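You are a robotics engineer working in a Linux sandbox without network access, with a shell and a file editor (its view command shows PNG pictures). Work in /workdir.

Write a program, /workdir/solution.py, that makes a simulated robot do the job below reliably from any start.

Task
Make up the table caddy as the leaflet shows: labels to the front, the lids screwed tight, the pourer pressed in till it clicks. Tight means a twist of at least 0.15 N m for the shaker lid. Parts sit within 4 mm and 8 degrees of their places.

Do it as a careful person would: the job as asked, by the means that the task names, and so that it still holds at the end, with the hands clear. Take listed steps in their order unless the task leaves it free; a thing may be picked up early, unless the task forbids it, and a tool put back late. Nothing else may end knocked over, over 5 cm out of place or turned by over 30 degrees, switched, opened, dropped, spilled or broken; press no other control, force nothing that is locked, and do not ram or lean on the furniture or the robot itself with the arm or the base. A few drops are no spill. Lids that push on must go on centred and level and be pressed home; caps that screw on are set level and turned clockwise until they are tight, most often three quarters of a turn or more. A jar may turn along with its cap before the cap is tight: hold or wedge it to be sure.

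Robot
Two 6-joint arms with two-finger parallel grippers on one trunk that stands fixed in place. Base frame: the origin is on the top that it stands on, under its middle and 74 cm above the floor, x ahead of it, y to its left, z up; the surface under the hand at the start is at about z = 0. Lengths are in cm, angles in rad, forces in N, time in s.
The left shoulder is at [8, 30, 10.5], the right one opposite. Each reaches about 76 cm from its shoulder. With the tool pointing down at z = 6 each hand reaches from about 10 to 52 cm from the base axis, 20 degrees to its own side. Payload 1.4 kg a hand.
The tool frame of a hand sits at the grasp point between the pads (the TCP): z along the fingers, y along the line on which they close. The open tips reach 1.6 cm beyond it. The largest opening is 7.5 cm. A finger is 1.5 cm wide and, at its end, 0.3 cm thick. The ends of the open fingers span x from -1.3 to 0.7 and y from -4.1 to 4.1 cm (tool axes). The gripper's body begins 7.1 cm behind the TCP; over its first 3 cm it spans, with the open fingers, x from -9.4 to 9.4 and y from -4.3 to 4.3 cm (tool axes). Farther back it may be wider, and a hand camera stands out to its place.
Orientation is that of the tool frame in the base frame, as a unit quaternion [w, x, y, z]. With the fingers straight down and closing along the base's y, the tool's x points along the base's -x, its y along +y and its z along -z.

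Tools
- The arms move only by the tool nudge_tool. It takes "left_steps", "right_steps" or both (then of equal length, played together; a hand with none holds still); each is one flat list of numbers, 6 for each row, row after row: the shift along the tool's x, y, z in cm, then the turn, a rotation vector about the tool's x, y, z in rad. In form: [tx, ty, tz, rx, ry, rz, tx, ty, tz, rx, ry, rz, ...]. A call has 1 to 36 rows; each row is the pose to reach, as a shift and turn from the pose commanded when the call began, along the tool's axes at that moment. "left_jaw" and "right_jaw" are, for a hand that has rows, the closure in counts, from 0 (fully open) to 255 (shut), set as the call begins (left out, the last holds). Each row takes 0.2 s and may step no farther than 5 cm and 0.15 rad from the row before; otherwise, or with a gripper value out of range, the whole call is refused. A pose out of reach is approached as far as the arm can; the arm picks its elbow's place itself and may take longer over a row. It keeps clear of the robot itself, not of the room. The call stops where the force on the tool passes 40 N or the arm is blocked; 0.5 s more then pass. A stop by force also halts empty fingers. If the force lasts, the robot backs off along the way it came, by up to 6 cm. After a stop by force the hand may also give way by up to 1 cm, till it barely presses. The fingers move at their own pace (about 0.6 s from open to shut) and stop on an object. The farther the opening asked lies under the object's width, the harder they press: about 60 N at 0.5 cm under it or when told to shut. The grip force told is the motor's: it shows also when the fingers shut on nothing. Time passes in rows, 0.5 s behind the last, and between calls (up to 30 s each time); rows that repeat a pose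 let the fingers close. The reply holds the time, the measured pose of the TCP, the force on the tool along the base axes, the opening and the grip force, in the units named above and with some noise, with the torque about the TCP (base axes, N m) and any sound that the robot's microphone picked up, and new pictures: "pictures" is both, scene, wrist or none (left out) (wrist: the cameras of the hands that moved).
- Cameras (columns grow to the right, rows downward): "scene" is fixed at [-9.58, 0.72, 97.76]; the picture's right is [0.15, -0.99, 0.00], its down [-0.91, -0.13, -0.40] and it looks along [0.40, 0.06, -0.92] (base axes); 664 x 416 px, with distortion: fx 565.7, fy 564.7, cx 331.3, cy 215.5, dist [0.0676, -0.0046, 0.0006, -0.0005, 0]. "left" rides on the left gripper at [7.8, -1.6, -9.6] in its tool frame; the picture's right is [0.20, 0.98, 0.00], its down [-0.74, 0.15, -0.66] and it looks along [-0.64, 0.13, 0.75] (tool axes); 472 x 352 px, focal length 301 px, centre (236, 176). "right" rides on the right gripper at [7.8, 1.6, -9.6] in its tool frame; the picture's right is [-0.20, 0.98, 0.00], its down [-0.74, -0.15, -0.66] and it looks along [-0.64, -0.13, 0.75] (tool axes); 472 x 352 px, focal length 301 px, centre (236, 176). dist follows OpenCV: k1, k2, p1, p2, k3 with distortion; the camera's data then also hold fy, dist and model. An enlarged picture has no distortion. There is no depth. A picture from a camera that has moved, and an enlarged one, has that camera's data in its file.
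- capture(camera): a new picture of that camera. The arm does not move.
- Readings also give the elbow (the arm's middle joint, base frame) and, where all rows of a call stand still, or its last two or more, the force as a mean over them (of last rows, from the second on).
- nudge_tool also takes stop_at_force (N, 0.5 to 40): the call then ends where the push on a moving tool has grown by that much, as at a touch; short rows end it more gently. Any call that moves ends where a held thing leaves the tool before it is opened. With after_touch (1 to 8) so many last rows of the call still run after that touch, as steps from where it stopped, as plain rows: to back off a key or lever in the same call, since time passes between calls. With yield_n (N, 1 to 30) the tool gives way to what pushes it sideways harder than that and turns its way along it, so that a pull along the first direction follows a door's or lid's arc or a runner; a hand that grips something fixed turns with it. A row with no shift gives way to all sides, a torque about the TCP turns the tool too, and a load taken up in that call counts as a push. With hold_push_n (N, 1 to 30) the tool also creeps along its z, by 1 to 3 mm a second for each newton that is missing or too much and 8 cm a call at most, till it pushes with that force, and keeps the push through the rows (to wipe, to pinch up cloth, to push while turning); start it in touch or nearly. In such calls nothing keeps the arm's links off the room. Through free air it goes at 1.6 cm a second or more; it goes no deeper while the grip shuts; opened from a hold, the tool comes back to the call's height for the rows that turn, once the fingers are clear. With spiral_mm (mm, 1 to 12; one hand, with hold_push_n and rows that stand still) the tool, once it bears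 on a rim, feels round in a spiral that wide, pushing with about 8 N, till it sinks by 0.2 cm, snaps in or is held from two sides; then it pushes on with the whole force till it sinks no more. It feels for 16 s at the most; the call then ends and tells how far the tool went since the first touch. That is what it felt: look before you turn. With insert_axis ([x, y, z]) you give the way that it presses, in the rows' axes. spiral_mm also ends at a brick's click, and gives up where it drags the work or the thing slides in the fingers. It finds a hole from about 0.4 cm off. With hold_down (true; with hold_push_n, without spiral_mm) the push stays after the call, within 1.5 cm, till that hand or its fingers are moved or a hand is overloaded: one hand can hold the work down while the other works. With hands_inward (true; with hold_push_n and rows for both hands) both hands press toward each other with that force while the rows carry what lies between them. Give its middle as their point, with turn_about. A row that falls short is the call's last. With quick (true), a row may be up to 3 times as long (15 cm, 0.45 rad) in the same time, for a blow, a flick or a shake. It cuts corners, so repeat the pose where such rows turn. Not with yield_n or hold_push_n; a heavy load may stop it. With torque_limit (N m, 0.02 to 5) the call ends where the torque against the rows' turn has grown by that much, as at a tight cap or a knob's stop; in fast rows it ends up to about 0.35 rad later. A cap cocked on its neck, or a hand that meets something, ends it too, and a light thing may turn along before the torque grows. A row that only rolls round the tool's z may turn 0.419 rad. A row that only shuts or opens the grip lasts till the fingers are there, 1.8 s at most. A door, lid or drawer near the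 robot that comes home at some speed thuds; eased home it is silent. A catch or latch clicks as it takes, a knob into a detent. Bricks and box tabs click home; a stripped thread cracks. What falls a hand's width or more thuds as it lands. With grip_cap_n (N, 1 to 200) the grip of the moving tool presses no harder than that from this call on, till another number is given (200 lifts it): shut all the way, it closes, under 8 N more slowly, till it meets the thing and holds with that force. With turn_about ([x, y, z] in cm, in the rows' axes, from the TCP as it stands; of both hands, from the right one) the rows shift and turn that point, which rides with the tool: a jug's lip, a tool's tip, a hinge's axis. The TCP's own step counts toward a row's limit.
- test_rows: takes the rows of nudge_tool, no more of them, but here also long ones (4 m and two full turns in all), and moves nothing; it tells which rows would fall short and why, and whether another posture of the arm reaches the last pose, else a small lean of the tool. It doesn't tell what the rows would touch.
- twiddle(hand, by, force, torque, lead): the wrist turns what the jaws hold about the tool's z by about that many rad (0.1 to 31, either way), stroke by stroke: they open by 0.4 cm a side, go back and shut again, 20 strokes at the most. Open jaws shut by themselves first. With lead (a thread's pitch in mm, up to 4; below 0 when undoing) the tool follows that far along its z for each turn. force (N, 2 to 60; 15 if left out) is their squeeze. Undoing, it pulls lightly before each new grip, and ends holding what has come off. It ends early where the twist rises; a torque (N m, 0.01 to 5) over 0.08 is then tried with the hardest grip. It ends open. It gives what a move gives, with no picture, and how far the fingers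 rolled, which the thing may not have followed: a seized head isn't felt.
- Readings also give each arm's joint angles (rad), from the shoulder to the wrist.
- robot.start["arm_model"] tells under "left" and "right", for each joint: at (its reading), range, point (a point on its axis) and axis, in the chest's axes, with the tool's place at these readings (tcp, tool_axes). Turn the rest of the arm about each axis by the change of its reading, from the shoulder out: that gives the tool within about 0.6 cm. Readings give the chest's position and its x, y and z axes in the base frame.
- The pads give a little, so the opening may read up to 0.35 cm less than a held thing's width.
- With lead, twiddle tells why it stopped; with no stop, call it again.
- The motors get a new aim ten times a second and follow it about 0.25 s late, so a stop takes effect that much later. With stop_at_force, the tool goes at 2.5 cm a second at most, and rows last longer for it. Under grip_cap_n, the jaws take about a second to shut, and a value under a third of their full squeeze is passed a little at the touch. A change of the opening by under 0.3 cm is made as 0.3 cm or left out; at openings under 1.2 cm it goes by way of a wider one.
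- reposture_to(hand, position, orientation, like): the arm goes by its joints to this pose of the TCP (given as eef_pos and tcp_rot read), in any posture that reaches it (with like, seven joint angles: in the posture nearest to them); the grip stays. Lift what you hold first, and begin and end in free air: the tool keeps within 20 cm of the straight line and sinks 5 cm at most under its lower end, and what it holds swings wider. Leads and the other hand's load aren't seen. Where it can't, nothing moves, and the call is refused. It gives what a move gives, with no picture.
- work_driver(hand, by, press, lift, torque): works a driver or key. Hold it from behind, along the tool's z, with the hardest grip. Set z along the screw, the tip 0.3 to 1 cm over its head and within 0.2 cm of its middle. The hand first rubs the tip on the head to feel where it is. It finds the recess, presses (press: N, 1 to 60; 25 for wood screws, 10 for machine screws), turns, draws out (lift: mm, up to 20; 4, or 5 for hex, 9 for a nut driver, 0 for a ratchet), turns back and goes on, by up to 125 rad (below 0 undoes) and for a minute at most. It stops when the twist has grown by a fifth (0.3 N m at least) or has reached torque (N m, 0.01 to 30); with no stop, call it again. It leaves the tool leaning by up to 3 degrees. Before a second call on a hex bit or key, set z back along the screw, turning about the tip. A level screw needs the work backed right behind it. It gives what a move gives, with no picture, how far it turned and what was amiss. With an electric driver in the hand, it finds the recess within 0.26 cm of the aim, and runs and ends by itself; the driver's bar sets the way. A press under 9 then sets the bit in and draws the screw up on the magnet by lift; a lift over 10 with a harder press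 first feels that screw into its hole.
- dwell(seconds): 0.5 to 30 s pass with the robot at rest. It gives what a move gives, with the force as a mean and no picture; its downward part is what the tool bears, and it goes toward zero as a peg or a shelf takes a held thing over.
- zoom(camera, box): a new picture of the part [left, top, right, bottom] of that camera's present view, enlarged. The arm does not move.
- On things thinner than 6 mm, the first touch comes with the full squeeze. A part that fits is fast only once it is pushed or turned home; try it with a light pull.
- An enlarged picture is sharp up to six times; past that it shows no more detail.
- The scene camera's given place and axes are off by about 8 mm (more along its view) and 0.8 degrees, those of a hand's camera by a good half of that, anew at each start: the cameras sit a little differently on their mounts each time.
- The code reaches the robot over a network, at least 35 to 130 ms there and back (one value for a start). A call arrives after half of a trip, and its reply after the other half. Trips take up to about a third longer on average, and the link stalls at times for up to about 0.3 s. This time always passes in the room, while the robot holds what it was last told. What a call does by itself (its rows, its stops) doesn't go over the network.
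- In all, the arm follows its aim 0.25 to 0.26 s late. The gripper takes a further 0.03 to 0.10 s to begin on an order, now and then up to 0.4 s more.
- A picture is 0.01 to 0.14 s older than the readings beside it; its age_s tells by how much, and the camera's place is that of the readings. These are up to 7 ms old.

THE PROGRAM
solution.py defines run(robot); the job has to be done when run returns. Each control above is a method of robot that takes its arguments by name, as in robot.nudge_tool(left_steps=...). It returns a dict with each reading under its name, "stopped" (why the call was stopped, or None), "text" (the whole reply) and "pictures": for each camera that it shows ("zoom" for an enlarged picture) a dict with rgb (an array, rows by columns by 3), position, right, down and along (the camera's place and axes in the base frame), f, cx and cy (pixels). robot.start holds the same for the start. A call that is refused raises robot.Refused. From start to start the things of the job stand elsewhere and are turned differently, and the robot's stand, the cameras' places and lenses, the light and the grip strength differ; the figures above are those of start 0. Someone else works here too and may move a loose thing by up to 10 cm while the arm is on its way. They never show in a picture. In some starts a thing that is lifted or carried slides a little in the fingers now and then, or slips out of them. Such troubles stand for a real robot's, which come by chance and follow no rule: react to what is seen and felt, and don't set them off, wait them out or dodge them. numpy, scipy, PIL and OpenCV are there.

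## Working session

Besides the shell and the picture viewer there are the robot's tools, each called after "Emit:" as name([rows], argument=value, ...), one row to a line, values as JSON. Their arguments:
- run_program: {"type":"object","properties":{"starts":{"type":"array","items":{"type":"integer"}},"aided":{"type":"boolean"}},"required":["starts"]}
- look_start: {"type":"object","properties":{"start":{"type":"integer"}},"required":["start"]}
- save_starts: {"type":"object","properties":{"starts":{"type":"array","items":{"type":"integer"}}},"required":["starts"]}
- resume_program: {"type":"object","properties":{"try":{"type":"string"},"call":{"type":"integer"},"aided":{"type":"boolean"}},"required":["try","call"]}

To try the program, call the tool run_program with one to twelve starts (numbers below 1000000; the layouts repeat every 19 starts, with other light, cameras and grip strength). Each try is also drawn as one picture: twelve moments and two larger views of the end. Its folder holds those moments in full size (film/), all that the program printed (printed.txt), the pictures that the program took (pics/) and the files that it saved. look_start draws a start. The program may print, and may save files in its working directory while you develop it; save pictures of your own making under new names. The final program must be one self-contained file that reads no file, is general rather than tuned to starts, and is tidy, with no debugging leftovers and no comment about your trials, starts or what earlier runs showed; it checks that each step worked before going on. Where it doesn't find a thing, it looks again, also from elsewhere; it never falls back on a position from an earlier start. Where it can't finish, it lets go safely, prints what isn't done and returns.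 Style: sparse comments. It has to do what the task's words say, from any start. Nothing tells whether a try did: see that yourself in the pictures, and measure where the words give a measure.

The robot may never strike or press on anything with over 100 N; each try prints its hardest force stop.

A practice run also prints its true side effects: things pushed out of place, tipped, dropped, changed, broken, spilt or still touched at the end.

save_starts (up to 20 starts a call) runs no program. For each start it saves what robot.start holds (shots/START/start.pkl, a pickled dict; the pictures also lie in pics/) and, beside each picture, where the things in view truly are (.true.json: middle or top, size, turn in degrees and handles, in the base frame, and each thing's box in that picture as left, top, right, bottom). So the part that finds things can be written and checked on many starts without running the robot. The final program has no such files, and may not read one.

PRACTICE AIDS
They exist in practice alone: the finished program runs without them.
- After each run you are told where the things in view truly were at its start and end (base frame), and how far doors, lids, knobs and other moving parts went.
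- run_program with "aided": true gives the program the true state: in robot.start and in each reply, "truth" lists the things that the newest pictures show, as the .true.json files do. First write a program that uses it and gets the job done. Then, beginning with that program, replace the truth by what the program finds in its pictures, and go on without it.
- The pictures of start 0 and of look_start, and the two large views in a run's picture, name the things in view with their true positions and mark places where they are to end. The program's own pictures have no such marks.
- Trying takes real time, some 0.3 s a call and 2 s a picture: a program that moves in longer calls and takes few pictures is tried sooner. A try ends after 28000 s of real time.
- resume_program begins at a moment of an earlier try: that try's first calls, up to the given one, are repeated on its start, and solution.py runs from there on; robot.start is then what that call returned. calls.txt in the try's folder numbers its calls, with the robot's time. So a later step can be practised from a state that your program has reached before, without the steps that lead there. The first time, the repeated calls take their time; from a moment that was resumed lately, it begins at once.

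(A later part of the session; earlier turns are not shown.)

```bash
cd /workdir && cat src/i_plan.py src/j_hands.py
```

```text
from h_bench import *  # BUILD


# ---------------------------------------------------------------- choosing holds

DOWN = pose(np.diag([-1.0, 1.0, -1.0]))
SPARE, LIFT, REGRASP = 1.6, 3.8, 6.0


def raised(T, height):
    return shift(np.multiply.outer(height, UP)) @ T


def backed(T, distance):
    return T @ shift(-np.multiply.outer(distance, UP))


class Holds:
    """The ways to take a kind of thing: tool poses G in its frame, and for each the width, drawback and standoff.

    A family is (width, drawback, turns about the thing's axis, tilts from above, heights on the axis, depths short of it).
    """

    def __init__(self, kind, *families):
        rows = np.concatenate([grid([width], [drawback], *rest) for width, drawback, *rest in families])
        width, drawback, turn, tilt, height, depth = rows.T
        G = backed(pose(rot(2, np.radians(turn)) @ rot(1, np.radians(tilt)), np.outer(height, UP)) @ DOWN, depth)
        backs, gaps = np.arange(0, 8.1, 0.5), np.zeros((17, len(G)))
        solids = [Solid(raised(s.T, 50), s.half, s.corner) for s in kind.solids]
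        for w in np.unique(width):
            hand = hand_spheres(1, min(w + SPARE, FULL_OPENING))
            for i, back in enumerate(backs):
                gaps[i, width == w] = clearance(apply(raised(backed(G[width == w], back), 50), hand[:, :3]), hand[:, 3], solids)
        keep = (gaps.min(0) > 0.2) & (gaps[-1] > 1.3)
        self.G, self.width, self.tilt, self.usual = G[keep], width[keep], tilt[keep], drawback[keep] < 2
        self.drawback = (drawback + 0.6 * depth + np.minimum(np.abs(tilt), 45) / 45)[keep]
        self.flush = depth[keep] > 1.5  # by the very tips, which feel their way down to what the thing lies on
        self.standoff = np.maximum(backs[(gaps > 1.3).argmax(0)], 2.5)[keep]


def jar_holds(kind, heights):
    tilts = range(-120, 121, 15)
    return Holds(kind, (4.6, 0, range(0, 360, 90), tilts, heights, (0, 0.8)),
                 (5.9, 4, range(45, 360, 90), tilts, heights, (0, 0.8)))


ROUND = range(0, 360, 15)
HOLDS = {
    SHAKER: jar_holds(SHAKER, (3.2, 4.6)),
    CRUET: jar_holds(CRUET, (4.4, 6.0, 7.3)),
    LID: Holds(LID, (4.4, 0, ROUND, range(-180, 180, 15), [0.95], [1.13])),
    POURER: Holds(POURER, (2.5, 0, ROUND, range(-30, 31, 15), [2.25], [1.15]),
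                  (2.5, 0, ROUND, [s * t for s in (-1, 1) for t in range(45, 106, 15)], [2.3], [1.1]),
                  (0.66, 2, ROUND, (-105, -90, -75, -60, 60, 75, 90, 105), (4.4, 5.2), [1.0]),
                  (1.7, 2, ROUND, (-105, -90, -75, 75, 90, 105), [0.0], [1.1])),
    SIGN: Holds(SIGN, (0.48, 0, (90, 270), range(-105, 106, 15), (10.2, 11.7), [0]),
                (5.56, 1.9, (0, 180), range(-105, 106, 15), [11.5], (0, 1.45)),
                *[(width, 3, (0, 180), (-tilt, tilt), [height], [depth])
                  for width, height in ((5.56, 11.5), (1.94, 6.5), (1.94, 2.5))
                  for tilt, depth in ((45, 2.26), (60, 1.95), (75, 1.74), (90, 1.56), (105, 1.74), (120, 1.95))]),
}


def awkwardness(arm, thing, poses, lift, among=True):
    """For each pose of a thing and each hold on it, how hard it is for the arm to come and go; inf if it can't."""
    holds = HOLDS[thing.kind]
    tools = poses[:, None] @ holds.G
    cost = np.full(tools.shape[:2], np.inf)
    for width in np.unique(holds.width):
        opening = min(width + SPARE, FULL_OPENING)
        hand = hand_spheres(arm.sign, opening)[::2]
        p, g = np.nonzero(among & (holds.width == width) & (tools[..., 2, 2] < 0.2))
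        above = (tools[p, g, 2, :3] @ hand[:, :3].T - hand[:, 3]).min(1, initial=9) + tools[p, g, 2, 3] > 0
        p, g = p[above], g[above]
        T, back = tools[p, g], holds.standoff[g]
        stages = np.stack([T, backed(T, back / 2), backed(T, back), raised(T, lift)])
        near = (arm.leeway(backward(inv(arm.base(arm.errors)) @ stages) - arm.errors[3:9]) > 0).all(0)
        if near.any():
            Q, p, g = arm.solve(stages[:, near]), p[near], g[near]
            leeway = arm.leeway(Q).min(0)
            gap = arm.gaps(np.nan_to_num(Q).reshape(-1, 6), opening, (thing,), alone=True).reshape(4, -1).min(0)
            hard = 3 * ramp(leeway, 0.25, 0.02) ** 2 + 3 * ramp(gap, 1.3, 0.1) ** 2 + holds.drawback[g]
            for balked in arm.balked:
                far, turned = apart(balked, tools[p, g])
                hard += 3 * (far < 7) * (turned < 0.35)
            cost[p, g] = np.where((leeway > 0.02) & (gap > 0.12), hard, np.inf)
    return cost


def on_floor(kind, T, floor):
    return raised(T, floor - apply(T, kind.corners)[..., 2].min(-1))


def resting_places(thing, room):
    """Poses on the free table where a thing may be set down: the usual way up, or lying as it is."""
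    kind, y = thing.kind, room["caddy"].T[1, 3]
    solids = room.solids((thing,))
    spots = grid(np.arange(18, 34), y + np.arange(-22, 23), [0.4])
    gap = np.min([s.distance(apply(inv(s.T), spots)) for s in solids], 0)
    spots = spots[distinct(spots, np.minimum(gap, 8) + 0.01 * spots[:, 0], 5, 6)] * (1, 1, 0)
    ways = [next(R for R, lift in kind.rests if not lift)]
    level = kind.seated(on_floor(kind, thing.T, 0), [0])
    if level is not None and abs(level[2, 2]) < 0.1:
        on_edge = kind.sides == 4 and np.abs(level[2, :2]).min() > 0.5
        ways += list(level[:3, :3] @ rot(2, np.radians([0, -45, 45] if on_edge else [0])))
    R = (rot(2, np.radians(np.arange(0, 360, 20)))[:, None] @ ways).reshape(-1, 3, 3)
    poses = on_floor(kind, pose(R, spots[:, None] - R @ kind.middle).reshape(-1, 4, 4), 0)
    spheres = thing.spheres()
    P = apply(poses, spheres[:, :3])
    return poses[np.min([s.distance(apply(inv(s.T), P)).min(1) for s in solids], 0) > 1.5]


@dataclass
class Goal:
    """Where a thing is to end, how high above that it is brought, and what each hold costs an arm there besides."""
    T: np.ndarray
    hover: float
    extra: object = lambda arm: 0.0


@dataclass
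class Leg:
    """One carry: the thing, as the jaws will hold it, is taken from start to end."""
    arm: Arm
    hold: int
    start: np.ndarray
    end: np.ndarray
    final: bool
    cost: float


def plan(arms, thing, goal, whim):
    """The first leg of the easiest way to a goal; without one, to an upright stand. whim shuffles the choice."""
    kind, holds = thing.kind, HOLDS[thing.kind]
    rolls = np.radians([0, -12, 12, -24, 24] if kind.sides == 4 and abs(thing.T[2, 2]) < 0.3 else [0])
    starts = on_floor(kind, thing.T @ spin(2, rolls), thing.corners[:, 2].min())
    take = np.array([awkwardness(arm, thing, starts, LIFT) + 12 * np.abs(rolls)[:, None] for arm in arms])
    take += whim * arms[0].random.random(take.shape)
    finals, finish = np.zeros((0, 4, 4)), np.zeros((2, 0, len(holds.G)))
    if goal:
        finals = goal.T @ kind.symmetries[:1 if thing.faced else None:15 if kind.round else 1]
        finish = np.array([awkwardness(arm, thing, finals, goal.hover) + goal.extra(arm) for arm in arms])
    ends, put, direct = finals, finish, finish.min(1, initial=np.inf)
    total = take.min(1) + direct
    for among in (holds.usual | np.isfinite(take).any((0, 1)), True):
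        if total.min() < (np.inf if among is True else take.min() + min(direct.min(), 99) + REGRASP):
            break
        places = resting_places(thing, arms[0].room)
        rest = np.array([awkwardness(arm, thing, places, LIFT, among) for arm in arms])
        to_go = np.where((places[:, 2, 2] > 0.9) & (goal is None), 0, np.inf)
        for _ in range(3):
            onward = np.minimum(direct, (rest + to_go[:, None] + REGRASP).min(1, initial=np.inf))
            to_go = np.minimum(to_go, (rest + onward[:, None]).min((0, 2)))
        ends, put = np.r_[finals, places], np.concatenate([finish, rest + to_go[:, None] + REGRASP], 1)
        total = take.min(1) + put.min(1, initial=np.inf)
    if np.isinf(total.min()):
        raise Trouble(f"no arm can bring the {thing.name} to its place")
    a, g = np.unravel_index(total.argmin(), total.shape)
    end = put[a, :, g].argmin()
    return Leg(arms[a], g, starts[take[a, :, g].argmin()], ends[end], end < len(finals), total.min())
from i_plan import *  # BUILD


# ---------------------------------------------------------------- handling things

class Hands(Bench):
    """Taking, carrying and setting down, each checked by sight."""

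    def glance(self, arm):
        return screen_off(arm.look(), self.room.things)

    def grasp(self, thing, leg):
        arm, holds = self.use(leg.arm), HOLDS[thing.kind]
        G, width, standoff = holds.G[leg.hold], holds.width[leg.hold], holds.standoff[leg.hold]
        arm.jaws(min(width + SPARE + 3 * apart(thing.T, leg.start)[1], FULL_OPENING))
        Q = arm.solve(backed(leg.start @ G, standoff + np.array([1.5, 0.7, 0])))
        good = (arm.leeway(Q) > 0.03) & (arm.gaps(np.nan_to_num(Q)) > arm.margin)
        arm.travel(Q[good.argmax() if good.any() else -1])
        shot = self.glance(arm)
        fit = coloured(thing, track(thing, thing.T, shot, on_table(thing, thing.T, 0.4, 0.2, 0.015, 0.05)), [shot])
        say("   pregrasp %.2f %.2f %.0f" % (merit(fit), fit.colour, fit.amount), fit.T[:3, 3] - thing.T[:3, 3], shot=shot, fits=[(thing, fit.T)])  # DEBUG
        if merit(fit) < 0.5 or norm(fit.T[:2, 3] - thing.T[:2, 3]) > 0.9:
            raise arm.balk(arm.tool(), f"the {thing.name} is no longer where it was")
        T = fit.T @ inv(thing.T) @ leg.start @ G
        arm.glide(backed(T, standoff))
        arm.settle(backed(T, standoff), 0.15, 2)
        if arm.glide(T, 0.8) or apart(arm.tool(), T)[0] > 1.2 or arm.settle(T, 0.08, 4) > 0.7:
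            arm.glide(backed(T, standoff))
            raise arm.balk(T, f"the hand met something on its way to the {thing.name}")
        if holds.flush[leg.hold]:
            arm.settle(raised(T, -0.45), 0.08, 2)
        arm.jaws(0)
        say("   shut", arm=arm, T=T)  # DEBUG
        if not -0.45 < arm.opening - width < 0.45:
            self.release(arm, width, standoff)
            raise arm.balk(T, f"the jaws did not close well on the {thing.name}")
        arm.held, arm.grip, arm.leg, arm.clasp = thing, inv(G), leg, arm.opening
        thing.T = leg.start = T @ arm.grip
        thing.fallen = False

    def lift(self, arm):
        stopped = arm.glide(raised(arm.leg.start @ inv(arm.grip), LIFT + 0.3), 0.7)
        if stopped:
            raise Trouble(f"the {arm.held.name} could not be lifted: {stopped}")
        self.check_hold(arm)

    def check_hold(self, arm):
        """Measures how a thing sits in the fingers, in which it may have slid; gives the picture."""
        thing = arm.held
        if arm.emptied():
            raise Trouble(f"the {thing.name} slipped out of the fingers")
        shot, fits = self.glance(arm), []
        tool = arm.tool(shot.q, shot.way)
        holds = HOLDS[thing.kind]
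        # A jar that keeps the jaws wider than its faces is rolled between them.
        roll = 0.6 * max(arm.opening - holds.width[arm.leg.hold] + 0.02, 0) * (thing.name in PRINT)
        # A slight swing of the flat sign does not show from here.
        swing = 0.002 if thing.kind is SIGN else 0.05
        tries = [(tool @ grip, 0.2, swing) for grip in (arm.grip, inv(holds.G[arm.leg.hold]))]
        tries += [(raised(tool @ arm.grip, -drop), 0.6, 0.15) for drop in (0.7, 2, 3.5, 5)]
        for T, slide, swing in tries:
            prior = spread(thing, T, tool, slide, 0.06, slide, 0.012, swing, 0.012)
            prior = np.linalg.inv(np.linalg.inv(prior) + np.diag([0] * 5 + [roll ** 2]))
            fits.append(coloured(thing, track(thing, T, shot, prior), [shot]))
        fit = fits[np.argmax([merit(fit) for fit in fits] + np.array([0.07, 0.05, 0, 0, 0, 0]))]
        say("   hold %.2f %.2f %.0f" % (merit(fit), fit.colour, fit.amount), untwist(inv(tool) @ fit.T @ inv(arm.grip)) * (1, 1, 1, 57, 57, 57), shot=shot, fits=[(thing, fit.T)])  # DEBUG
        if fit is not fits[0]: say(" slid %.2f %.2f" % (merit(fit), merit(fits[0])), untwist(inv(tool) @ fit.T @ inv(arm.grip)) * (1, 1, 1, 57, 57, 57), versus(Thing(thing.name, thing.kind, fit.T, thing.faced)))  # DEBUG
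        if merit(fit) > 0.47:
            arm.grip, thing.T = inv(tool) @ fit.T, fit.T
        elif fits[0].amount > 35:
            raise Trouble(f"the {thing.name} cannot be made out in the fingers")
        if abs(arm.opening - arm.clasp) > 0.6:
            raise Trouble(f"the {thing.name} has slid from its hold")
        return screen_off(shot, self.room.things)

    def poise(self, arm, T, hover, locate):
        """Carries a thing to a height over its place T, which locate finds anew in each picture.

        Gives the tool's pose for that place.
        """
        arm.travel(arm.solve(raised(T @ inv(arm.grip), hover)))
        for _ in range(5):
            found = locate(self.check_hold(arm))
            tool = (arm.held.alike(found) if arm.held.kind.round else found) @ inv(arm.grip)
            far, turned = apart(arm.tool(), raised(tool, hover))
            say("   poise", arm=arm, T=raised(tool, hover))  # DEBUG
            if far < 0.3 and turned < 0.025:
                return tool
            if arm.gaps(arm.line(arm.tool(), T @ inv(arm.grip))[-1:])[0] < -0.3 or arm.glide(raised(tool, hover)):
                break
            arm.settle(raised(tool, hover), 0.1, 3)
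        raise arm.balk(tool, f"the {arm.held.name} could not be brought over its place")

    def lower(self, arm, tool):
        """Lets the held thing down till it bears on something; gives how high over the tool pose that is."""
        for height in np.arange(arm.tool()[2, 3] - tool[2, 3] - 0.4, -1.4, -0.4):
            arm.settle(raised(tool, height), 0, 1)
            say("   lower", arm=arm, T=raised(tool, height))  # DEBUG
            if arm.tool()[2, 3] - tool[2, 3] - height + 0.06 * (arm.force[2] + arm.held.kind.weight) > 0.58 or arm.emptied():
                break
        return arm.tool()[2, 3] - tool[2, 3]

    def feed(self, arm, aim, rim, pitch):
        """Feels the held thing down into an opening whose rim it meets so high over its place.

        aim() gives the tool's pose for that place; it is asked anew after every few misses.
        """
        for k in range(24):
            if k % 4 == 0:
                T = tool = aim()
                over = rim + 0.45
            else:
                T = shift(pitch * np.sqrt(k) * np.array([np.cos(2.4 * k), np.sin(2.4 * k), 0])) @ tool
            arm.settle(raised(T, over), 0.05, 6)
            say("   over", arm=arm, T=raised(T, over))  # DEBUG
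            reached = self.lower(arm, T)
            if arm.emptied():
                raise Trouble(f"the {arm.held.name} slipped out of the fingers")
            if reached < min(0.7, rim / 2):
                return
            over = max(reached, rim - 0.3) + 0.5
            arm.glide(raised(T, over))
        raise Trouble(f"the {arm.held.name} does not go in")

    def release(self, arm, width, standoff):
        arm.held = None
        arm.relax()
        arm.jaws(min(width + SPARE - 0.4, FULL_OPENING))
        arm.withdraw(standoff)

    def let_go(self, arm, T):
        """Leaves the held thing at T."""
        holds, thing = HOLDS[arm.held.kind], arm.held
        self.release(arm, holds.width[arm.leg.hold], holds.standoff[arm.leg.hold] + 0.5)
        thing.T = T

    def set_down(self, arm, T):
        tool = self.poise(arm, T, 2.0, lambda shot: T)
        arm.glide(raised(tool, 0.6), 0.5)
        self.lower(arm, tool)
        self.let_go(arm, T)

    def put_back(self, arm):
        """Sets the held thing down by feel, where it was taken from or on the free table."""
        with contextlib.suppress(Trouble):
            self.check_hold(arm)
        thing = arm.held
        places = np.r_[[arm.leg.start], resting_places(thing, self.room), [on_floor(thing.kind, thing.T, 0)]]
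        tools = places @ inv(arm.grip)
        Q = arm.solve(np.array([tools, raised(tools, LIFT)]))
        good = (arm.leeway(Q).min(0) > 0) & (arm.gaps(np.nan_to_num(Q[0]), alone=True) > -0.15)
        far, turned = apart(arm.tool(), tools)
        cost = np.where(good, far + 10 * turned + 15 * (np.arange(len(far)) > 0), np.inf)
        best = np.r_[cost[:-1], 1e3].argmin()
        T, tool = places[best], tools[best]
        say(" put back", best, T[:3, 3], T[2, 2])  # DEBUG
        if norm(arm.tool()[:2, 3] - tool[:2, 3]) > 1 or turned[best] > 0.1:
            arm.rise(arm.aim[2, 3] + 4)
            arm.travel(Q[1, best])
        arm.settle(raised(tool, max(arm.tool()[2, 3] - tool[2, 3], 0.5)), 0.1, 3)
        rim = self.lower(arm, tool)
        if rim > 0.8 and T[2, 2] > 0.99 and thing.kind in (SIGN, POURER):
            self.feed(arm, lambda: tool, rim, 0.1)
        self.let_go(arm, T)

    def spot_caddy(self, shot):
        fit = track(self.caddy, self.caddy.T, shot, spread(self.caddy, self.caddy.T, self.caddy.T, 0.3, 0.3, 0.15, 0.006, 0.006, 0.015))
        say("   caddy %.2f %.0f" % (fit.support, fit.amount), untwist(inv(self.caddy.T) @ fit.T) * (1, 1, 1, 57, 57, 57), shot=shot, fits=[(self.caddy, fit.T)])  # DEBUG
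        if fit.amount < 30:
            return self.caddy.T
        if fit.support < 0.55:
            raise Trouble("the caddy is no longer where it was")
        return fit.T
```

```bash
cd /workdir && cat src/k_job.py
```

```text
from j_hands import *  # BUILD


# ---------------------------------------------------------------- the job

LID_TOUCH, LID_HOME, POURER_HOME, SIGN_FOOT = 7.6, 7.0, 11.2, 1.0
TURN, PITCH, TIGHT = 0.04, 0.045, 0.4


def stroke(arm, T, G, skip):
    """The longest run of tool poses by which an arm can turn a lid at T clockwise with the hold G."""
    tools = T @ spin(2, -np.arange(0, 4 * np.pi, TURN)) @ G
    Q = arm.solve(np.array([tools, raised(tools, 1.2), raised(tools, -1.2)]))
    good = np.flatnonzero((arm.leeway(Q).min(0) > 0.03) & (arm.gaps(np.nan_to_num(Q[0]), 6.2, skip, alone=True) > 0.5))
    return tools[max(np.split(good, np.flatnonzero(np.diff(good) > 1) + 1), key=len)]


def stroke_costs(arm, T, skip):
    holds = HOLDS[LID]
    cost = np.full(len(holds.G), np.inf)
    for tilt in (-30, -15, 0, 15):
        angle = TURN * len(stroke(arm, T, holds.G[holds.tilt == tilt][0], skip))
        cost[holds.tilt == tilt] = 5 * ramp(angle, 4, 1) + abs(tilt) / 30 if angle > 0.9 else np.inf
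    return cost


class Job(Hands):
    """The leaflet's steps."""

    pressed = False

    def fetch(self, thing, goal, whim):
        """Ends with a thing in a hand that can bring it to its goal."""
        for _ in range(5):
            self.inspect(thing)
            leg = plan(self.arms, thing, goal if thing.faced or thing.name not in PRINT else None, whim)
            say(" leg", versus(thing), leg.arm.side, "tilt %.0f w%.1f cost %.1f" % (HOLDS[thing.kind].tilt[leg.hold], HOLDS[thing.kind].width[leg.hold], leg.cost), "final" if leg.final else leg.end[:3, 3])  # DEBUG
            self.grasp(thing, leg)
            self.lift(leg.arm)
            if leg.final:
                return leg.arm
            self.set_down(leg.arm, leg.end)
        raise Trouble(f"the {thing.name} cannot be turned the right way")

    def gauge(self, thing, under=None):
        """Measures a thing that has been put in its place; gives its pose on what is under it, as seen in the same pictures."""
        shots = []
        for _ in range(4):
            shots.append(self.close_up(thing, shots, also=under))
            fit = fuse(thing, thing.T, shots[-2:])
            say("   gauge %.2f" % merit(fit), shot=shots[-1], fits=[(thing, fit.T)])  # DEBUG
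            if len(shots) > 1 and merit(fit) > LIKELY:
                thing.move_to(fit.T)
                return inv(fuse(under, under.T, shots[-2:]).T if under else self.spot_caddy(shots[-1])) @ thing.T
        self.relocate(thing)
        raise Trouble(f"the {thing.name} is not where it was put")

    def spot(self, thing, shot):
        fit = coloured(thing, track(thing, thing.T, shot, on_table(thing, thing.T, 0.15, 0.08, 0.008, 0.03)), [shot])
        say("   spot %.2f %.0f" % (merit(fit), fit.amount), fit.T[:3, 3] - thing.T[:3, 3], shot=shot, fits=[(thing, fit.T)])  # DEBUG
        if fit.amount < 45:
            return fit.T if fit.support > 0.4 else thing.T
        if merit(fit) < 0.45:
            raise Trouble(f"the {thing.name} is no longer where it was")
        return fit.T

    def pocket(self, jar, whim):
        place = shift((POCKET_X, POCKETS[jar.name], POCKET_FLOOR))
        if not sits(jar, self.caddy.T @ place):
            goal = Goal(self.caddy.T @ place, 3.0)
            arm = self.fetch(jar, goal, whim)
            aim = partial(self.poise, arm, goal.T, goal.hover, lambda shot: self.spot_caddy(shot) @ place)
            self.feed(arm, aim, CADDY_TOP - POCKET_FLOOR, 0.12)
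            self.let_go(arm, goal.T)
        jar.faced = False
        self.inspect(jar)
        say(" pocketed", versus(jar))  # DEBUG
        if not (jar.faced and sits(jar, self.caddy.T @ place)):
            raise Trouble(f"the {jar.name} does not sit right")

    def cap(self, jar, whim):
        if whim:
            self.pocket(jar, whim)
        start = raised(jar.T, LID_TOUCH)
        lids = [thing for thing in self.room.things if thing.kind is LID]
        lids = [lid for lid in lids if not self.in_caddy(lid) or norm(lid.T[:2, 3] - start[:2, 3]) < 4] or lids
        lid = min(lids, key=lambda lid: norm(lid.middle - start[:3, 3]))
        goal = Goal(start, 1.4, lambda arm: stroke_costs(arm, start, (jar, lid)))
        again = centred(inv(jar.T) @ lid.T, LID_TOUCH + 0.4)
        if again:
            leg = plan(self.arms, lid, goal, whim)
            arm, G = leg.arm, HOLDS[LID].G[leg.hold]
            lid.T = leg.start = stroke(arm, lid.T, G, (jar, lid))[3] @ inv(G)
            self.grasp(lid, leg)
        else:
            arm = self.fetch(lid, goal, whim)
            first = stroke(arm, start, inv(arm.grip), (jar, lid))[3] @ arm.grip
            tool = self.poise(arm, first, goal.hover, lambda shot: raised(self.spot(jar, shot), LID_TOUCH))
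            arm.settle(raised(tool, 0.8), 0.04)
            for height in (0.4, 0.0, -0.3):
                arm.settle(raised(tool, height), 0, 1)
                say("   seat", arm=arm, T=tool)  # DEBUG
            if arm.emptied():
                raise Trouble("the lid slipped out of the fingers")
            lid.T = tool @ arm.grip
        turned = self.screw(arm, jar, lid)
        seat = self.gauge(lid, jar)
        say(" capped %.1f" % turned, versus(lid), versus(jar), seat[:3, 3])  # DEBUG
        if not centred(seat, LID_HOME + (0.6 if turned > 5 or again else 0.25)):
            raise Trouble(f"the {jar.name} shaker's lid is not down")

    def screw(self, arm, jar, lid):
        """Turns a lid that is held on its jar till it is tight, pressing on it so that the caddy stays put.

        Gives the angle that it took.
        """
        G, arm.held, snug, turned = inv(arm.grip), None, False, 0.0
        for _ in range(14):
            tools = stroke(arm, lid.T, G, (jar, lid))
            k, sunk = apart(arm.tool(), tools)[1].argmin(), 0.0
            if arm.opening > 5:
                arm.play(arm.solve(tools[k::-3]))
                arm.settle(tools[0], 0.08, 3)
                arm.jaws(0)
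                k = 0
            while k < len(tools) - 1 and not arm.emptied():
                part = tools[[k + 1] * 3] if snug else tools[k + 1:k + 37]
                sunk = min(sunk + PITCH * TURN * len(part), lid.T[2, 3] - jar.T[2, 3] - LID_HOME)
                stopped = arm.play(arm.solve(raised(part, -sunk - (1.2 if snug else 0.5))), torque_limit=0.6 if snug else 0.15)
                k, before = apart(arm.tool(arm.aimed()), tools)[1].argmin(), k
                turned += TURN * (k - before)
                say("   turn", k, "%.2f" % sunk, arm=arm, T=raised(tools[k], -sunk))  # DEBUG
                if snug and (arm.torque[2] > TIGHT or stopped):
                    k = apart(arm.tool(), tools)[1].argmin()
                    lid.T = raised(tools[k], -sunk) @ inv(G) @ spin(2, 0.09)
                    arm.glide(lid.T @ G, 0.4)
                    self.release(arm, 4.4, 3.0)
                    return turned
                snug = snug or stopped or arm.torque[2] > 0.18
            lid.T = raised(lid.T, -sunk)
            arm.glide(raised(tools[k], -sunk), 0.6)
            arm.jaws(6)
            G = HOLDS[LID].G[arm.leg.hold]
        raise Trouble("the lid does not take")

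    def plug(self, cruet, pourer, whim):
        if whim:
            self.pocket(cruet, whim)
        holds, home = HOLDS[POURER], raised(cruet.T, POURER_HOME)
        # The wrist gives way too much to press with a hold from the side.
        sideways = np.abs(holds.tilt) > 30
        goal = Goal(home, 2.3, lambda arm: np.where(holds.usual, 4.0 * sideways, np.inf))
        if not centred(inv(cruet.T) @ pourer.T, POURER_HOME + 0.6):
            arm = self.fetch(pourer, goal, whim)
            aim = partial(self.poise, arm, arm.leg.end, goal.hover, lambda shot: raised(self.spot(cruet, shot), POURER_HOME))
            self.feed(arm, aim, 1.3, 0.1)
            if sideways[arm.leg.hold]:
                self.let_go(arm, home)
                if not centred(self.gauge(pourer, cruet), POURER_HOME + 0.6):
                    raise Trouble("the pourer is not in the neck")
        if not any(arm.held for arm in self.arms):
            self.grasp(pourer, plan(self.arms, pourer, goal, whim))
        arm = next(arm for arm in self.arms if arm.held)
        clicked, firm = self.press(arm)
        self.let_go(arm, home)
        # A pourer that is home already gives no second click.
        done, self.pressed = clicked or (firm and self.pressed), clicked or firm
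        seat = self.gauge(pourer, cruet)
        say(" plugged", versus(pourer), versus(cruet), seat[:3, 3])  # DEBUG
        if not (done and centred(seat, POURER_HOME + 0.6)):
            raise Trouble("the pourer has not clicked in")

    def press(self, arm):
        """Pushes the held thing straight down, harder and harder; tells if it clicked, and if it took the full push."""
        tool, arm.sounds = arm.tool(), []
        for _ in range(40):
            arm.settle(raised(tool, arm.tool()[2, 3] - tool[2, 3] - 0.45), 0, 1, 0.4)
            say("   press", arm=arm, T=tool)  # DEBUG
            clicked, firm = any("snap" in heard or "click" in heard for heard in arm.sounds), arm.force[2] > 22
            if clicked or firm:
                break
        return clicked, firm

    def post(self, sign, whim):
        slot = shift((*SLOT[:2], SIGN_FOOT))
        goal = Goal(self.caddy.T @ slot, SLOT[2] - SIGN_FOOT + 0.9)
        if not sits(sign, goal.T):
            arm = self.fetch(sign, goal, whim)
            self.feed(arm, partial(self.line_up, arm, goal.hover), SLOT[2] - SIGN_FOOT, 0.12)
            self.leave_plumb(arm)
        for tries_left in range(max(2 - whim, 0), -1, -1):
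            seat = self.gauge(sign)
            say(" posted", versus(sign), (inv(slot) @ seat)[:3, 3], "lean %.1f" % (57.3 * seat[0, 2]))  # DEBUG
            if not sits(sign, goal.T):
                raise Trouble("the sign does not sit right")
            if abs(seat[0, 2]) < 0.028 or not tries_left:
                return
            leg = plan(self.arms, sign, goal, whim)
            self.grasp(sign, leg)
            self.watch(leg.arm)
            self.leave_plumb(leg.arm)

    def line_up(self, arm, hover):
        """Holds the sign over its slot; gives the tool's pose that puts it in."""
        place = inv(self.caddy.T) @ arm.leg.end
        T = self.poise(arm, arm.leg.end, hover, lambda shot: self.spot_caddy(shot) @ place) @ arm.grip
        self.watch(arm)
        arm.grip = inv(arm.tool()) @ self.side_view(arm, T @ inv(place))
        return T @ inv(arm.grip)

    def watch(self, arm):
        """Brings the other hand's camera in line with the edge of the held sign."""
        with contextlib.suppress(Trouble):
            self.come_near(arm.held, [], grid((-0.6, 0.6), [0.8 * arm.other.sign], [0]) @ self.caddy.T[:3, :3].T)

    def side_view(self, arm, caddy):
        """The held sign's pose as the other hand sees it next to the caddy, which is taken to be at the given pose."""
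        sign = arm.held
        shot = screen_off(arm.other.look(np.r_[sign.corners, apply(caddy, block((-1, -4, 3), (5, 4, 3)))]), self.room.things)
        shot.screens += [(arm, arm.tool(), faces_of(piece)) for piece in finger_corners(arm.opening + 0.2)]
        shot.T = caddy @ inv(self.spot_caddy(shot)) @ shot.T
        fit = track(sign, sign.T, shot, spread(sign, sign.T, caddy, 0.2, 0.03, 0.1, 0.003, 0.03, 0.01))
        say("   side %.1f %.2f %.0f" % (57.3 * (inv(caddy) @ fit.T)[0, 2], fit.support, fit.amount), fit.T[:3, 3] - sign.T[:3, 3], arm=arm, shot=shot, fits=[(sign, fit.T)])  # DEBUG
        return fit.T if fit.support > 0.5 and fit.amount > 25 else sign.T

    def leave_plumb(self, arm):
        """Stands the held sign plumb in its slot, so that it doesn't tip, and lets it go."""
        arm.relax()
        for _ in range(4):
            lean = (inv(self.caddy.T) @ self.side_view(arm, self.caddy.T))[0, 2]
            if abs(lean) < 0.005:
                break
            foot = pose(self.caddy.T[:3, :3], arm.held.T[:3, 3])
            arm.settle(foot @ spin(1, -lean) @ inv(foot) @ arm.tool(), 0.03, 4)
        self.let_go(arm, arm.held.T)

    # ------------------------------------------------------------ seeing it through

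    def recover(self, attempt):
        """Frees the hands after a step has gone wrong, and finds again what may have moved."""
        dropped = []
        for arm in self.arms:
            arm.relax()
            if arm.held and arm.emptied():
                dropped.append(arm.held)
                arm.held.fallen, arm.held = True, None
            elif arm.held:
                self.put_back(arm)
            elif arm.opening > 0.3 and arm.reply[arm.side + "_grip_force"] > 10:
                self.release(arm, arm.opening, 3.0)
            arm.rise()
        for thing in dropped:
            self.relocate(thing)
        if self.awake:
            self.check_caddy()
        if self.awake and attempt in (2, 5):
            for thing in [thing for thing in self.room.things if thing.kind in HOLDS and not self.in_caddy(thing)]:
                with contextlib.suppress(Trouble):
                    self.inspect(thing)

    def persist(self, step, *things):
        """Tries a step, each time less bound to the easiest way; tells whether it got done."""
        for attempt in range(8):
            try:
                if attempt:
                    self.recover(attempt)
                step(*things, attempt)
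                return True
            except Exception as trouble:
                print(f"setback: {trouble}")
                say(" ", blame())  # DEBUG
                snap(self, "trouble%d" % len(ROBOT.log))  # DEBUG
        return False

    def make_up(self):
        """Works through the leaflet; gives what is left undone."""
        if not self.persist(self.wake):
            return ["everything"]
        snap(self, "wake")  # DEBUG
        shakers, cruet = [self.room[name] for name in ("cheese", "chilli", "oregano")], self.room["oil"]
        steps = [(f"{jar.name} shaker in its pocket", self.pocket, jar) for jar in shakers]
        steps += [(f"lid tight on the {jar.name} shaker", self.cap, jar) for jar in shakers]
        steps += [("cruet in its pocket", self.pocket, cruet), ("pourer pressed in", self.plug, cruet, self.room["pourer"]),
                  ("sign in its slot", self.post, self.room["sign"])]
        while steps and self.persist(*steps[0][1:]):
            steps.pop(0)
            snap(self, str(9 - len(steps)))  # DEBUG
        return [step[0] for step in steps]

    def stand_clear(self):
        for arm in self.arms:
            try:
                if arm.held and not arm.emptied():
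                    self.put_back(arm)
            except Exception:
                self.lower(arm, raised(arm.tool(), -arm.held.corners[:, 2].min()))
                self.let_go(arm, arm.held.T)
            arm.held = None
            arm.rise()
        for arm in self.arms:
            with contextlib.suppress(Trouble):
                arm.park()


def sits(thing, T, near=0.6, askew=0.14):
    far, turned = apart(thing.T, T if thing.name in PRINT else thing.alike(T))
    return far < near and turned < askew


def centred(seat, height):
    """Whether a cap with this pose on its jar is level on the neck, no higher than given."""
    return norm(seat[:2, 3]) < 0.65 and height - 2 < seat[2, 3] < height and seat[2, 2] > np.cos(0.1)


def run(robot):
    job = Job(robot)
    undone = job.make_up()
    job.stand_clear()
    print("not done: " + "; ".join(undone) if undone else "the caddy is made up")
```

```bash
cd /workdir && for s in 63 65; do echo == $s; ls runs/037_start$s | head -40 | tr '\n' ' '; echo; grep -n -E "INJECT| truly|setback|snap" runs/037_start$s/lines.txt | cut -c1-200 | head -70; done
```

```text
== 63
calls.txt film film.png lines.txt log.pkl pics printed.txt shots.pkl snap_1.pkl snap_2.pkl snap_3.pkl snap_trouble1004.pkl snap_trouble1020.pkl snap_trouble1034.pkl snap_trouble160.pkl snap_trouble318.pkl snap_trouble355.pkl snap_trouble475.pkl snap_trouble533.pkl snap_trouble709.pkl snap_trouble723.pkl snap_trouble862.pkl snap_wake.pkl solution.py 
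10:snap wake call 75 MB 486
33:snap 1 call 113 MB 486
53:157  INJECT chilli [25.5  1.9  8.8] bottom 4.6
55:snap trouble160 call 159 MB 486
57:171  truly [('shaker', [19.1, 2.3, 2.3], 90)] chilli d[-0.27 -0.04 -0.07] t90/90 y0
113:snap 2 call 273 MB 538
136:315  INJECT oregano [24.6 -6.1  8.4] bottom 3.6
138:snap trouble318 call 317 MB 538
142:334  truly [('shaker', [17.7, -4.8, 2.3], 90)] oregano d[-0.06 -0.01 -0.02] t90/90 y0
156:snap trouble355 call 354 MB 541
211:snap 3 call 454 MB 541
218:472  INJECT lid [27.5 16.1 10.8] bottom 9.4
220:snap trouble475 call 474 MB 541
228:499  truly [('er lid', [25.7, 21.7, 1.7], 0), ('er lid', [25.5, 21.8, 5.5], 0), ('er lid', [27.5, 16.4, 11.1], 17), ('er lid', [31.9, 15.9, 1.4], 162), ('er lid', [27.2, 33.8, 1.7], 0), ('er lid',
243:530  INJECT lid [28.6 15.7  8.4] bottom 7.0
245:snap trouble533 call 532 MB 545
253:556  truly [('er lid', [25.7, 21.7, 1.7], 0), ('er lid', [25.5, 21.8, 5.5], 0), ('er lid', [31.8, 16.0, 5.1], 162), ('er lid', [28.7, 15.9, 8.6], 165), ('er lid', [32.0, 15.9, 1.4], 163), ('er lid
300:snap trouble709 call 708 MB 546
308:snap trouble723 call 722 MB 546
359:snap trouble862 call 861 MB 546
396:snap trouble1004 call 1003 MB 546
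404:snap trouble1020 call 1019 MB 546
412:snap trouble1034 call 1033 MB 546
== 65
calls.txt film film.png lines.txt log.pkl pics printed.txt shots.pkl snap_1.pkl snap_2.pkl snap_3.pkl snap_4.pkl snap_trouble135.pkl snap_trouble329.pkl snap_trouble422.pkl snap_trouble668.pkl snap_trouble782.pkl snap_trouble794.pkl snap_trouble826.pkl snap_trouble838.pkl snap_trouble850.pkl snap_wake.pkl solution.py 
10:snap wake call 72 MB 478
37:snap 1 call 117 MB 480
46:132  INJECT chilli [42.6 34.8  9.2] bottom 5.0
48:snap trouble135 call 134 MB 480
50:146  truly [('shaker', [42.6, 33.3, 4.9], 0)] chilli d[-0.05  0.12  0.01] t0/0 y-1
78:snap 2 call 187 MB 575
106:snap 3 call 230 MB 575
141:snap 4 call 305 MB 575
148:326  INJECT lid [27.1 -5.7  5.7] bottom 4.2
150:snap trouble329 call 328 MB 575
168:421  truly [('er lid', [32.3, 32.0, 1.8], 0), ('er lid', [32.1, 32.0, 5.5], 0), ('er lid', [24.9, -13.8, 1.7], 0), ('er lid', [24.9, -13.8, 5.9], 0), ('er lid', [27.0, -5.7, 6.1], 15), ('er lid', 
170:snap trouble422 call 421 MB 584
193:523  truly [('er lid', [32.3, 32.0, 1.8], 0), ('er lid', [32.1, 32.0, 5.5], 0), ('er lid', [24.9, -13.8, 1.7], 0), ('er lid', [24.9, -13.8, 5.9], 0), ('er lid', [27.0, -5.7, 6.1], 15), ('er lid', 
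211:566  truly [('er lid', [32.3, 32.0, 1.8], 0), ('er lid', [32.1, 32.0, 5.5], 0), ('er lid', [24.9, -13.8, 1.7], 0), ('er lid', [24.9, -13.8, 5.9], 0), ('er lid', [27.0, -5.7, 6.1], 15), ('er lid', 
233:667  truly [('er lid', [32.3, 32.0, 1.8], 0), ('er lid', [32.1, 32.0, 5.5], 0), ('er lid', [24.9, -13.8, 1.7], 0), ('er lid', [24.9, -13.8, 5.9], 0), ('er lid', [27.0, -5.7, 6.1], 15), ('er lid', 
235:snap trouble668 call 667 MB 589
262:snap trouble782 call 781 MB 589
270:snap trouble794 call 793 MB 589
286:snap trouble826 call 825 MB 589
294:snap trouble838 call 837 MB 589
302:snap trouble850 call 849 MB 589
```

```bash
cd /workdir && cat dev/harness.py dev/drop.py dev/off.py dev/res.py dev/ov.py; cat dev/_set.py
```

```text
import pickle,time as _time,traceback,os
np.set_printoptions(precision=2,suppress=True,linewidth=200)
FULL={'cheese':'cheese shaker','chilli':'chilli shaker','oregano':'oregano shaker','oil':'oil cruet','lid':'shaker lid','pourer':'oil pourer','sign':'table number sign','rest':'sign rest','leaflet':'caddy leaflet','caddy':'table caddy','board':'parts board'}
KINDS=dict(PARTS,caddy=CADDY,leaflet=LEAFLET,board=BOARD,cup=CUP,rest=REST)
SHOTS=[]; LINES=[]; LOUD=globals().get('LOUD',1)
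class Logged:
    def __init__(s,robot):
        s._r=robot; s.start=robot.start; s.Refused=robot.Refused; s.log=[('start',{},dict(robot.start))]; s.truth=[]; s._t(robot.start)
    def _t(s,r):
        new=[t for t in r.get('truth') or [] if 'size' in t]
        s.truth=[o for o in s.truth if not any(t['name']==o['name'] and ('lid' not in t['name'] or norm(np.subtract(t['centre'],o['centre']))<3) for t in new)]+new
    def __getattr__(s,n):
        def f(**k):
            r=getattr(s._r,n)(**k); s._t(r); s.log.append((n,k,{a:b for a,b in r.items() if a!='pictures'}))
            odd=[l for l in r['text'].split('\n') if any(w in l.lower() for w in('sound','heard','click','thud','stopped','out of reach','crack'))]
            if odd: say('  !',' '.join(odd)[:200])
            return {a:b for a,b in r.items() if a!='truth'}
        return f
def versus(th):
    ts=[t for t in ROBOT.truth if th.name in FULL and t['name'].endswith(FULL[th.name])]
    tilt=np.degrees(np.arccos(np.clip(th.T[2,2],-1,1))); own='%s %s t%.0f y%.0f'%(th.name,th.middle.round(1),tilt,np.degrees(np.arctan2(th.T[1,0],th.T[0,0])))
    if not ts: return own
    t=min(ts,key=lambda t:norm(th.middle-t['centre'])); d=th.middle-t['centre']
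    yaw=np.degrees(wrap(np.arctan2(th.T[1,0],th.T[0,0])-np.radians(t['yaw']+90),2*np.pi if th.faced else np.pi/2)) if t['tilt']<30 and not th.kind.round else 0
    bad=norm(d[:2] if th.name in('board','caddy') else d)>.4 or abs(tilt-t['tilt'])>4 or abs(yaw)>4
    return '%s%s d%s t%.0f/%d y%.0f%s'%('BAD ' if bad else '',th.name,d.round(2),tilt,t['tilt'],yaw,' faced' if th.faced else '')
def strip(s): return dict(rgb=s.rgb,f=s.f,cx=s.c[0]+.5,cy=s.c[1]+.5,T=s.T,covered=s.covered,side=s.arm.side,tint=getattr(s.arm,'tint',None))
def say(*a,arm=None,T=None,shot=None,fits=()):
    a=list(a)
    if arm:
        r,h=arm.reply,arm.side; a+=['F',r[h+'_force'],'Mz',r[h+'_wrist_torque'][2],'op',r[h+'_opening']]
        if T is not None: a+=['err',arm.tool()[:3,3]-T[:3,3],'%.1f'%(57.3*apart(arm.tool(),T)[1])]
    if shot is not None:
        SHOTS.append((len(ROBOT.log)-1,a[0].strip(),strip(shot),[(t.name,T) for t,T in fits],list(ROBOT.truth))); a+=['#%d'%(len(SHOTS)-1)]
        if ROBOT.truth: a+=[versus(Thing(t.name,t.kind,T,t.faced)) for t,T in fits]
    line=' '.join(map(str,a)); LINES.append('%d %s'%(len(ROBOT.log)-1,line))
    if len(line)-len(line.lstrip())<=LOUD: print(LINES[-1])
def snap(b,tag):
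    n=len(ROBOT.log)-1+globals().get('BASE',0)
    arms=[{k:getattr(a,k) for k in('errors','way','aim','seat','tint','margin','grip','clasp') if hasattr(a,k)}|dict(leg=a.leg and (a.leg.hold,a.leg.start,a.leg.end,a.leg.final,a.leg.cost),held=a.held and b.room.things.index(a.held),lens=dict(rgb=a.lens.rgb,f=a.lens.f,cx=a.lens.c[0]+.5,cy=a.lens.c[1]+.5)) for a in b.arms]
    pickle.dump(dict(n=n,arms=arms,cal=b.calibration and [b.calibration.sightings[a] for a in b.arms],things=[(t.name,t.T,t.faced) for t in b.room.things]),open(f'snap_{tag}.pkl','wb')); LINES.append(f'snap {tag} call {n} MB {peak()}')
def restore(cls,robot,path):
    global BASE
    D=pickle.load(open(path,'rb')); BASE=D['n']
    pics={h:dict(d['lens'],right=[1,0,0],down=[0,1,0],along=[0,0,1],position=[0,0,0]) for h,d in zip(SIDES,D['arms'])}
    robot.start=dict(robot.start,pictures=pics); b=cls(robot)
    for n,T,f in D['things']: b.room.add(Thing(n,KINDS[n],T,f))
    b.caddy=b.room['caddy']; x,y=b.caddy.T[:2,3]; b.room.fence(x+36,y+63,y-76)
    b.awake=True; b.calibration=Calibration(b.arms,b.caddy)
    for a,s in zip(b.arms,D.get('cal') or [[(np.zeros(6),)]]*2): b.calibration.sightings[a]=s
    for a,d in zip(b.arms,D['arms']):
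        for k,v in d.items():
            if k not in('lens','held'): setattr(a,k,v)
        a.leg=d.get('leg') and Leg(a,*d['leg']); a.postures=a.stances(); a.held=d['held'] and b.room.things[d['held']]
    return b
def peak(): return __import__('resource').getrusage(0).ru_maxrss//1024
def blame(): return ' < '.join('%s:%d'%(f.name,f.lineno) for f in traceback.extract_tb(__import__('sys').exc_info()[2])[::-1][:5])
_run=run
_init=Job.__init__
def _i(s,r):
    global JOB
    JOB=s; _init(s,r)
Job.__init__=_i
def run(robot):
    global ROBOT
    ROBOT=R=Logged(robot); t=_time.process_time()
    try: _run(R)
    except Exception:
        print(' < '.join('%s:%d'%(f.name,f.lineno) for f in traceback.extract_tb(__import__('sys').exc_info()[2])[::-1]),traceback.format_exc().split('\n')[-2]); snap(JOB,'end')
    finally:
        print('calls',len(R.log),'cpu %.0f'%(_time.process_time()-t),'MB',peak()); pickle.dump(R.log,open('log.pkl','wb')); pickle.dump(SHOTS,open('shots.pkl','wb')); open('lines.txt','w').write('\n'.join(LINES)+'\n')
# drops the things named in VICTIMS once each, 4.5 to 12 cm along their first (or NTH) carry
_rng=np.random.default_rng(globals().get('SEED')); _play,_grasp=Arm.play,Hands.grasp
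def grasp(s,thing,leg):
    _grasp(s,thing,leg); leg.arm.fuse=None
    if thing.name in VICTIMS and _rng.random()<globals().get('RATE',1):
        VICTIMS.remove(thing.name); leg.arm.fuse=_rng.uniform(*globals().get('SPAN',(4.5,13)))
def play(s,Q,**k):
    if not s.held or getattr(s,'fuse',None) is None or not np.isfinite(Q).all(): return _play(s,Q,**k)
    far=norm(s.tool(Q)[:,:3,3]-(s.leg.start@inv(s.grip))[:3,3],axis=1)
    if far.max()<s.fuse: return _play(s,Q,**k)
    n=int(np.argmax(far>=s.fuse))+1; s.fuse=None
    stopped=_play(s,Q[:n],**k)
    if stopped: return stopped
    say(' INJECT',s.held.name,s.held.middle.round(1),'bottom %.1f'%s.held.corners[:,2].min())
    _play(s,Q[np.minimum(n+np.arange(3),len(Q)-1)],jaw=s.opening+0.9); s.jaws(0)
    return 'injected'
Arm.play,Hands.grasp=play,grasp
_rel=Bench.relocate
def relocate(s,thing):
    try: _rel(s,thing)
    finally: say(' truly',[(t['name'][-6:],t['centre'],t['tilt']) for t in ROBOT.truth if t['name'].endswith(FULL[thing.name])],versus(thing))
Bench.relocate=relocate
# offline state: b=load(run,snap,call)
from common import *
from k_job import *
import builtins; builtins.say=lambda *a,**k:None; builtins.versus=lambda t:''
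src=open('/workdir/dev/harness.py').read(); exec(src[:src.index('_run=run')].replace('def say','def _say'))
class R:
    Refused=RuntimeError
def load(run,snap,call=-1):
    r=R(); r.start=[x[2] for x in pickle.load(open(f'/workdir/runs/{run}/log.pkl','rb'))[:call+1 or None] if 'left_opening' in x[2]][-1]; return restore(Job,r,f'/workdir/runs/{snap}.pkl')
# res.py RUN SNAP NSTEPS 'python settings' : builds a solution that resumes after step SNAP (0 = wake)
import sys,pickle,subprocess
run,k,n=sys.argv[1],int(sys.argv[2]),int(sys.argv[3]); path=f'/workdir/runs/{run}/snap_{k or "wake"}.pkl'
open('/workdir/dev/_set.py','w').write('LOUD=1\nVICTIMS=[]\n'+'\n'.join(sys.argv[4:])+'\n')
open('/workdir/dev/_res.py','w').write(f'''
def _run(robot):
    s=restore(Job,robot,{path!r})
    J,c=[s.room[n] for n in("cheese","chilli","oregano")],s.room["oil"]
    steps=[(s.pocket,j) for j in J]+[(s.cap,j) for j in J]+[(s.pocket,c),(s.plug,c,s.room["pourer"]),(s.post,s.room["sign"])]
    ok=all(s.persist(*st) for st in steps[{k}:{k+n}]); print('DONE' if ok else 'FAILED')
    if ok and 'after' in globals(): after(s)
    s.stand_clear()
''')
subprocess.run('python dev/build.py dev/_set.py dev/harness.py dev/drop.py dev/_res.py',shell=True,cwd='/workdir')
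print('try',run,'call',pickle.load(open(path,'rb'))['n'])
# ov.py RUN scale cols idx.. : overlays of said shots
from common import *
from h_bench import *
KINDS=dict(PARTS,caddy=CADDY,leaflet=LEAFLET,board=BOARD,cup=CUP,rest=REST)
S=pickle.load(open(f'runs/{sys.argv[1]}/shots.pkl','rb')); ims=[]
for k in sys.argv[4:]:
    n,tag,d,fits,_=S[int(k.rstrip('r'))]; s=Shot(d,d['T']); s.covered=d['covered']
    im=draw(s,[] if k.endswith('r') else [(KINDS[n].shape,T) for n,T in fits],float(sys.argv[2])); cv2.putText(im,k+' '+tag[:20],(5,20),0,.6,(255,0,0),2); ims.append(im)
cv2.imwrite('v/a.png',mont(ims,int(sys.argv[3]),1))
LOUD=0
VICTIMS=['cheese','chilli','oregano','oil','lid','lid','lid','pourer','sign']
RATE=0.6
SPAN=(6,14)
```

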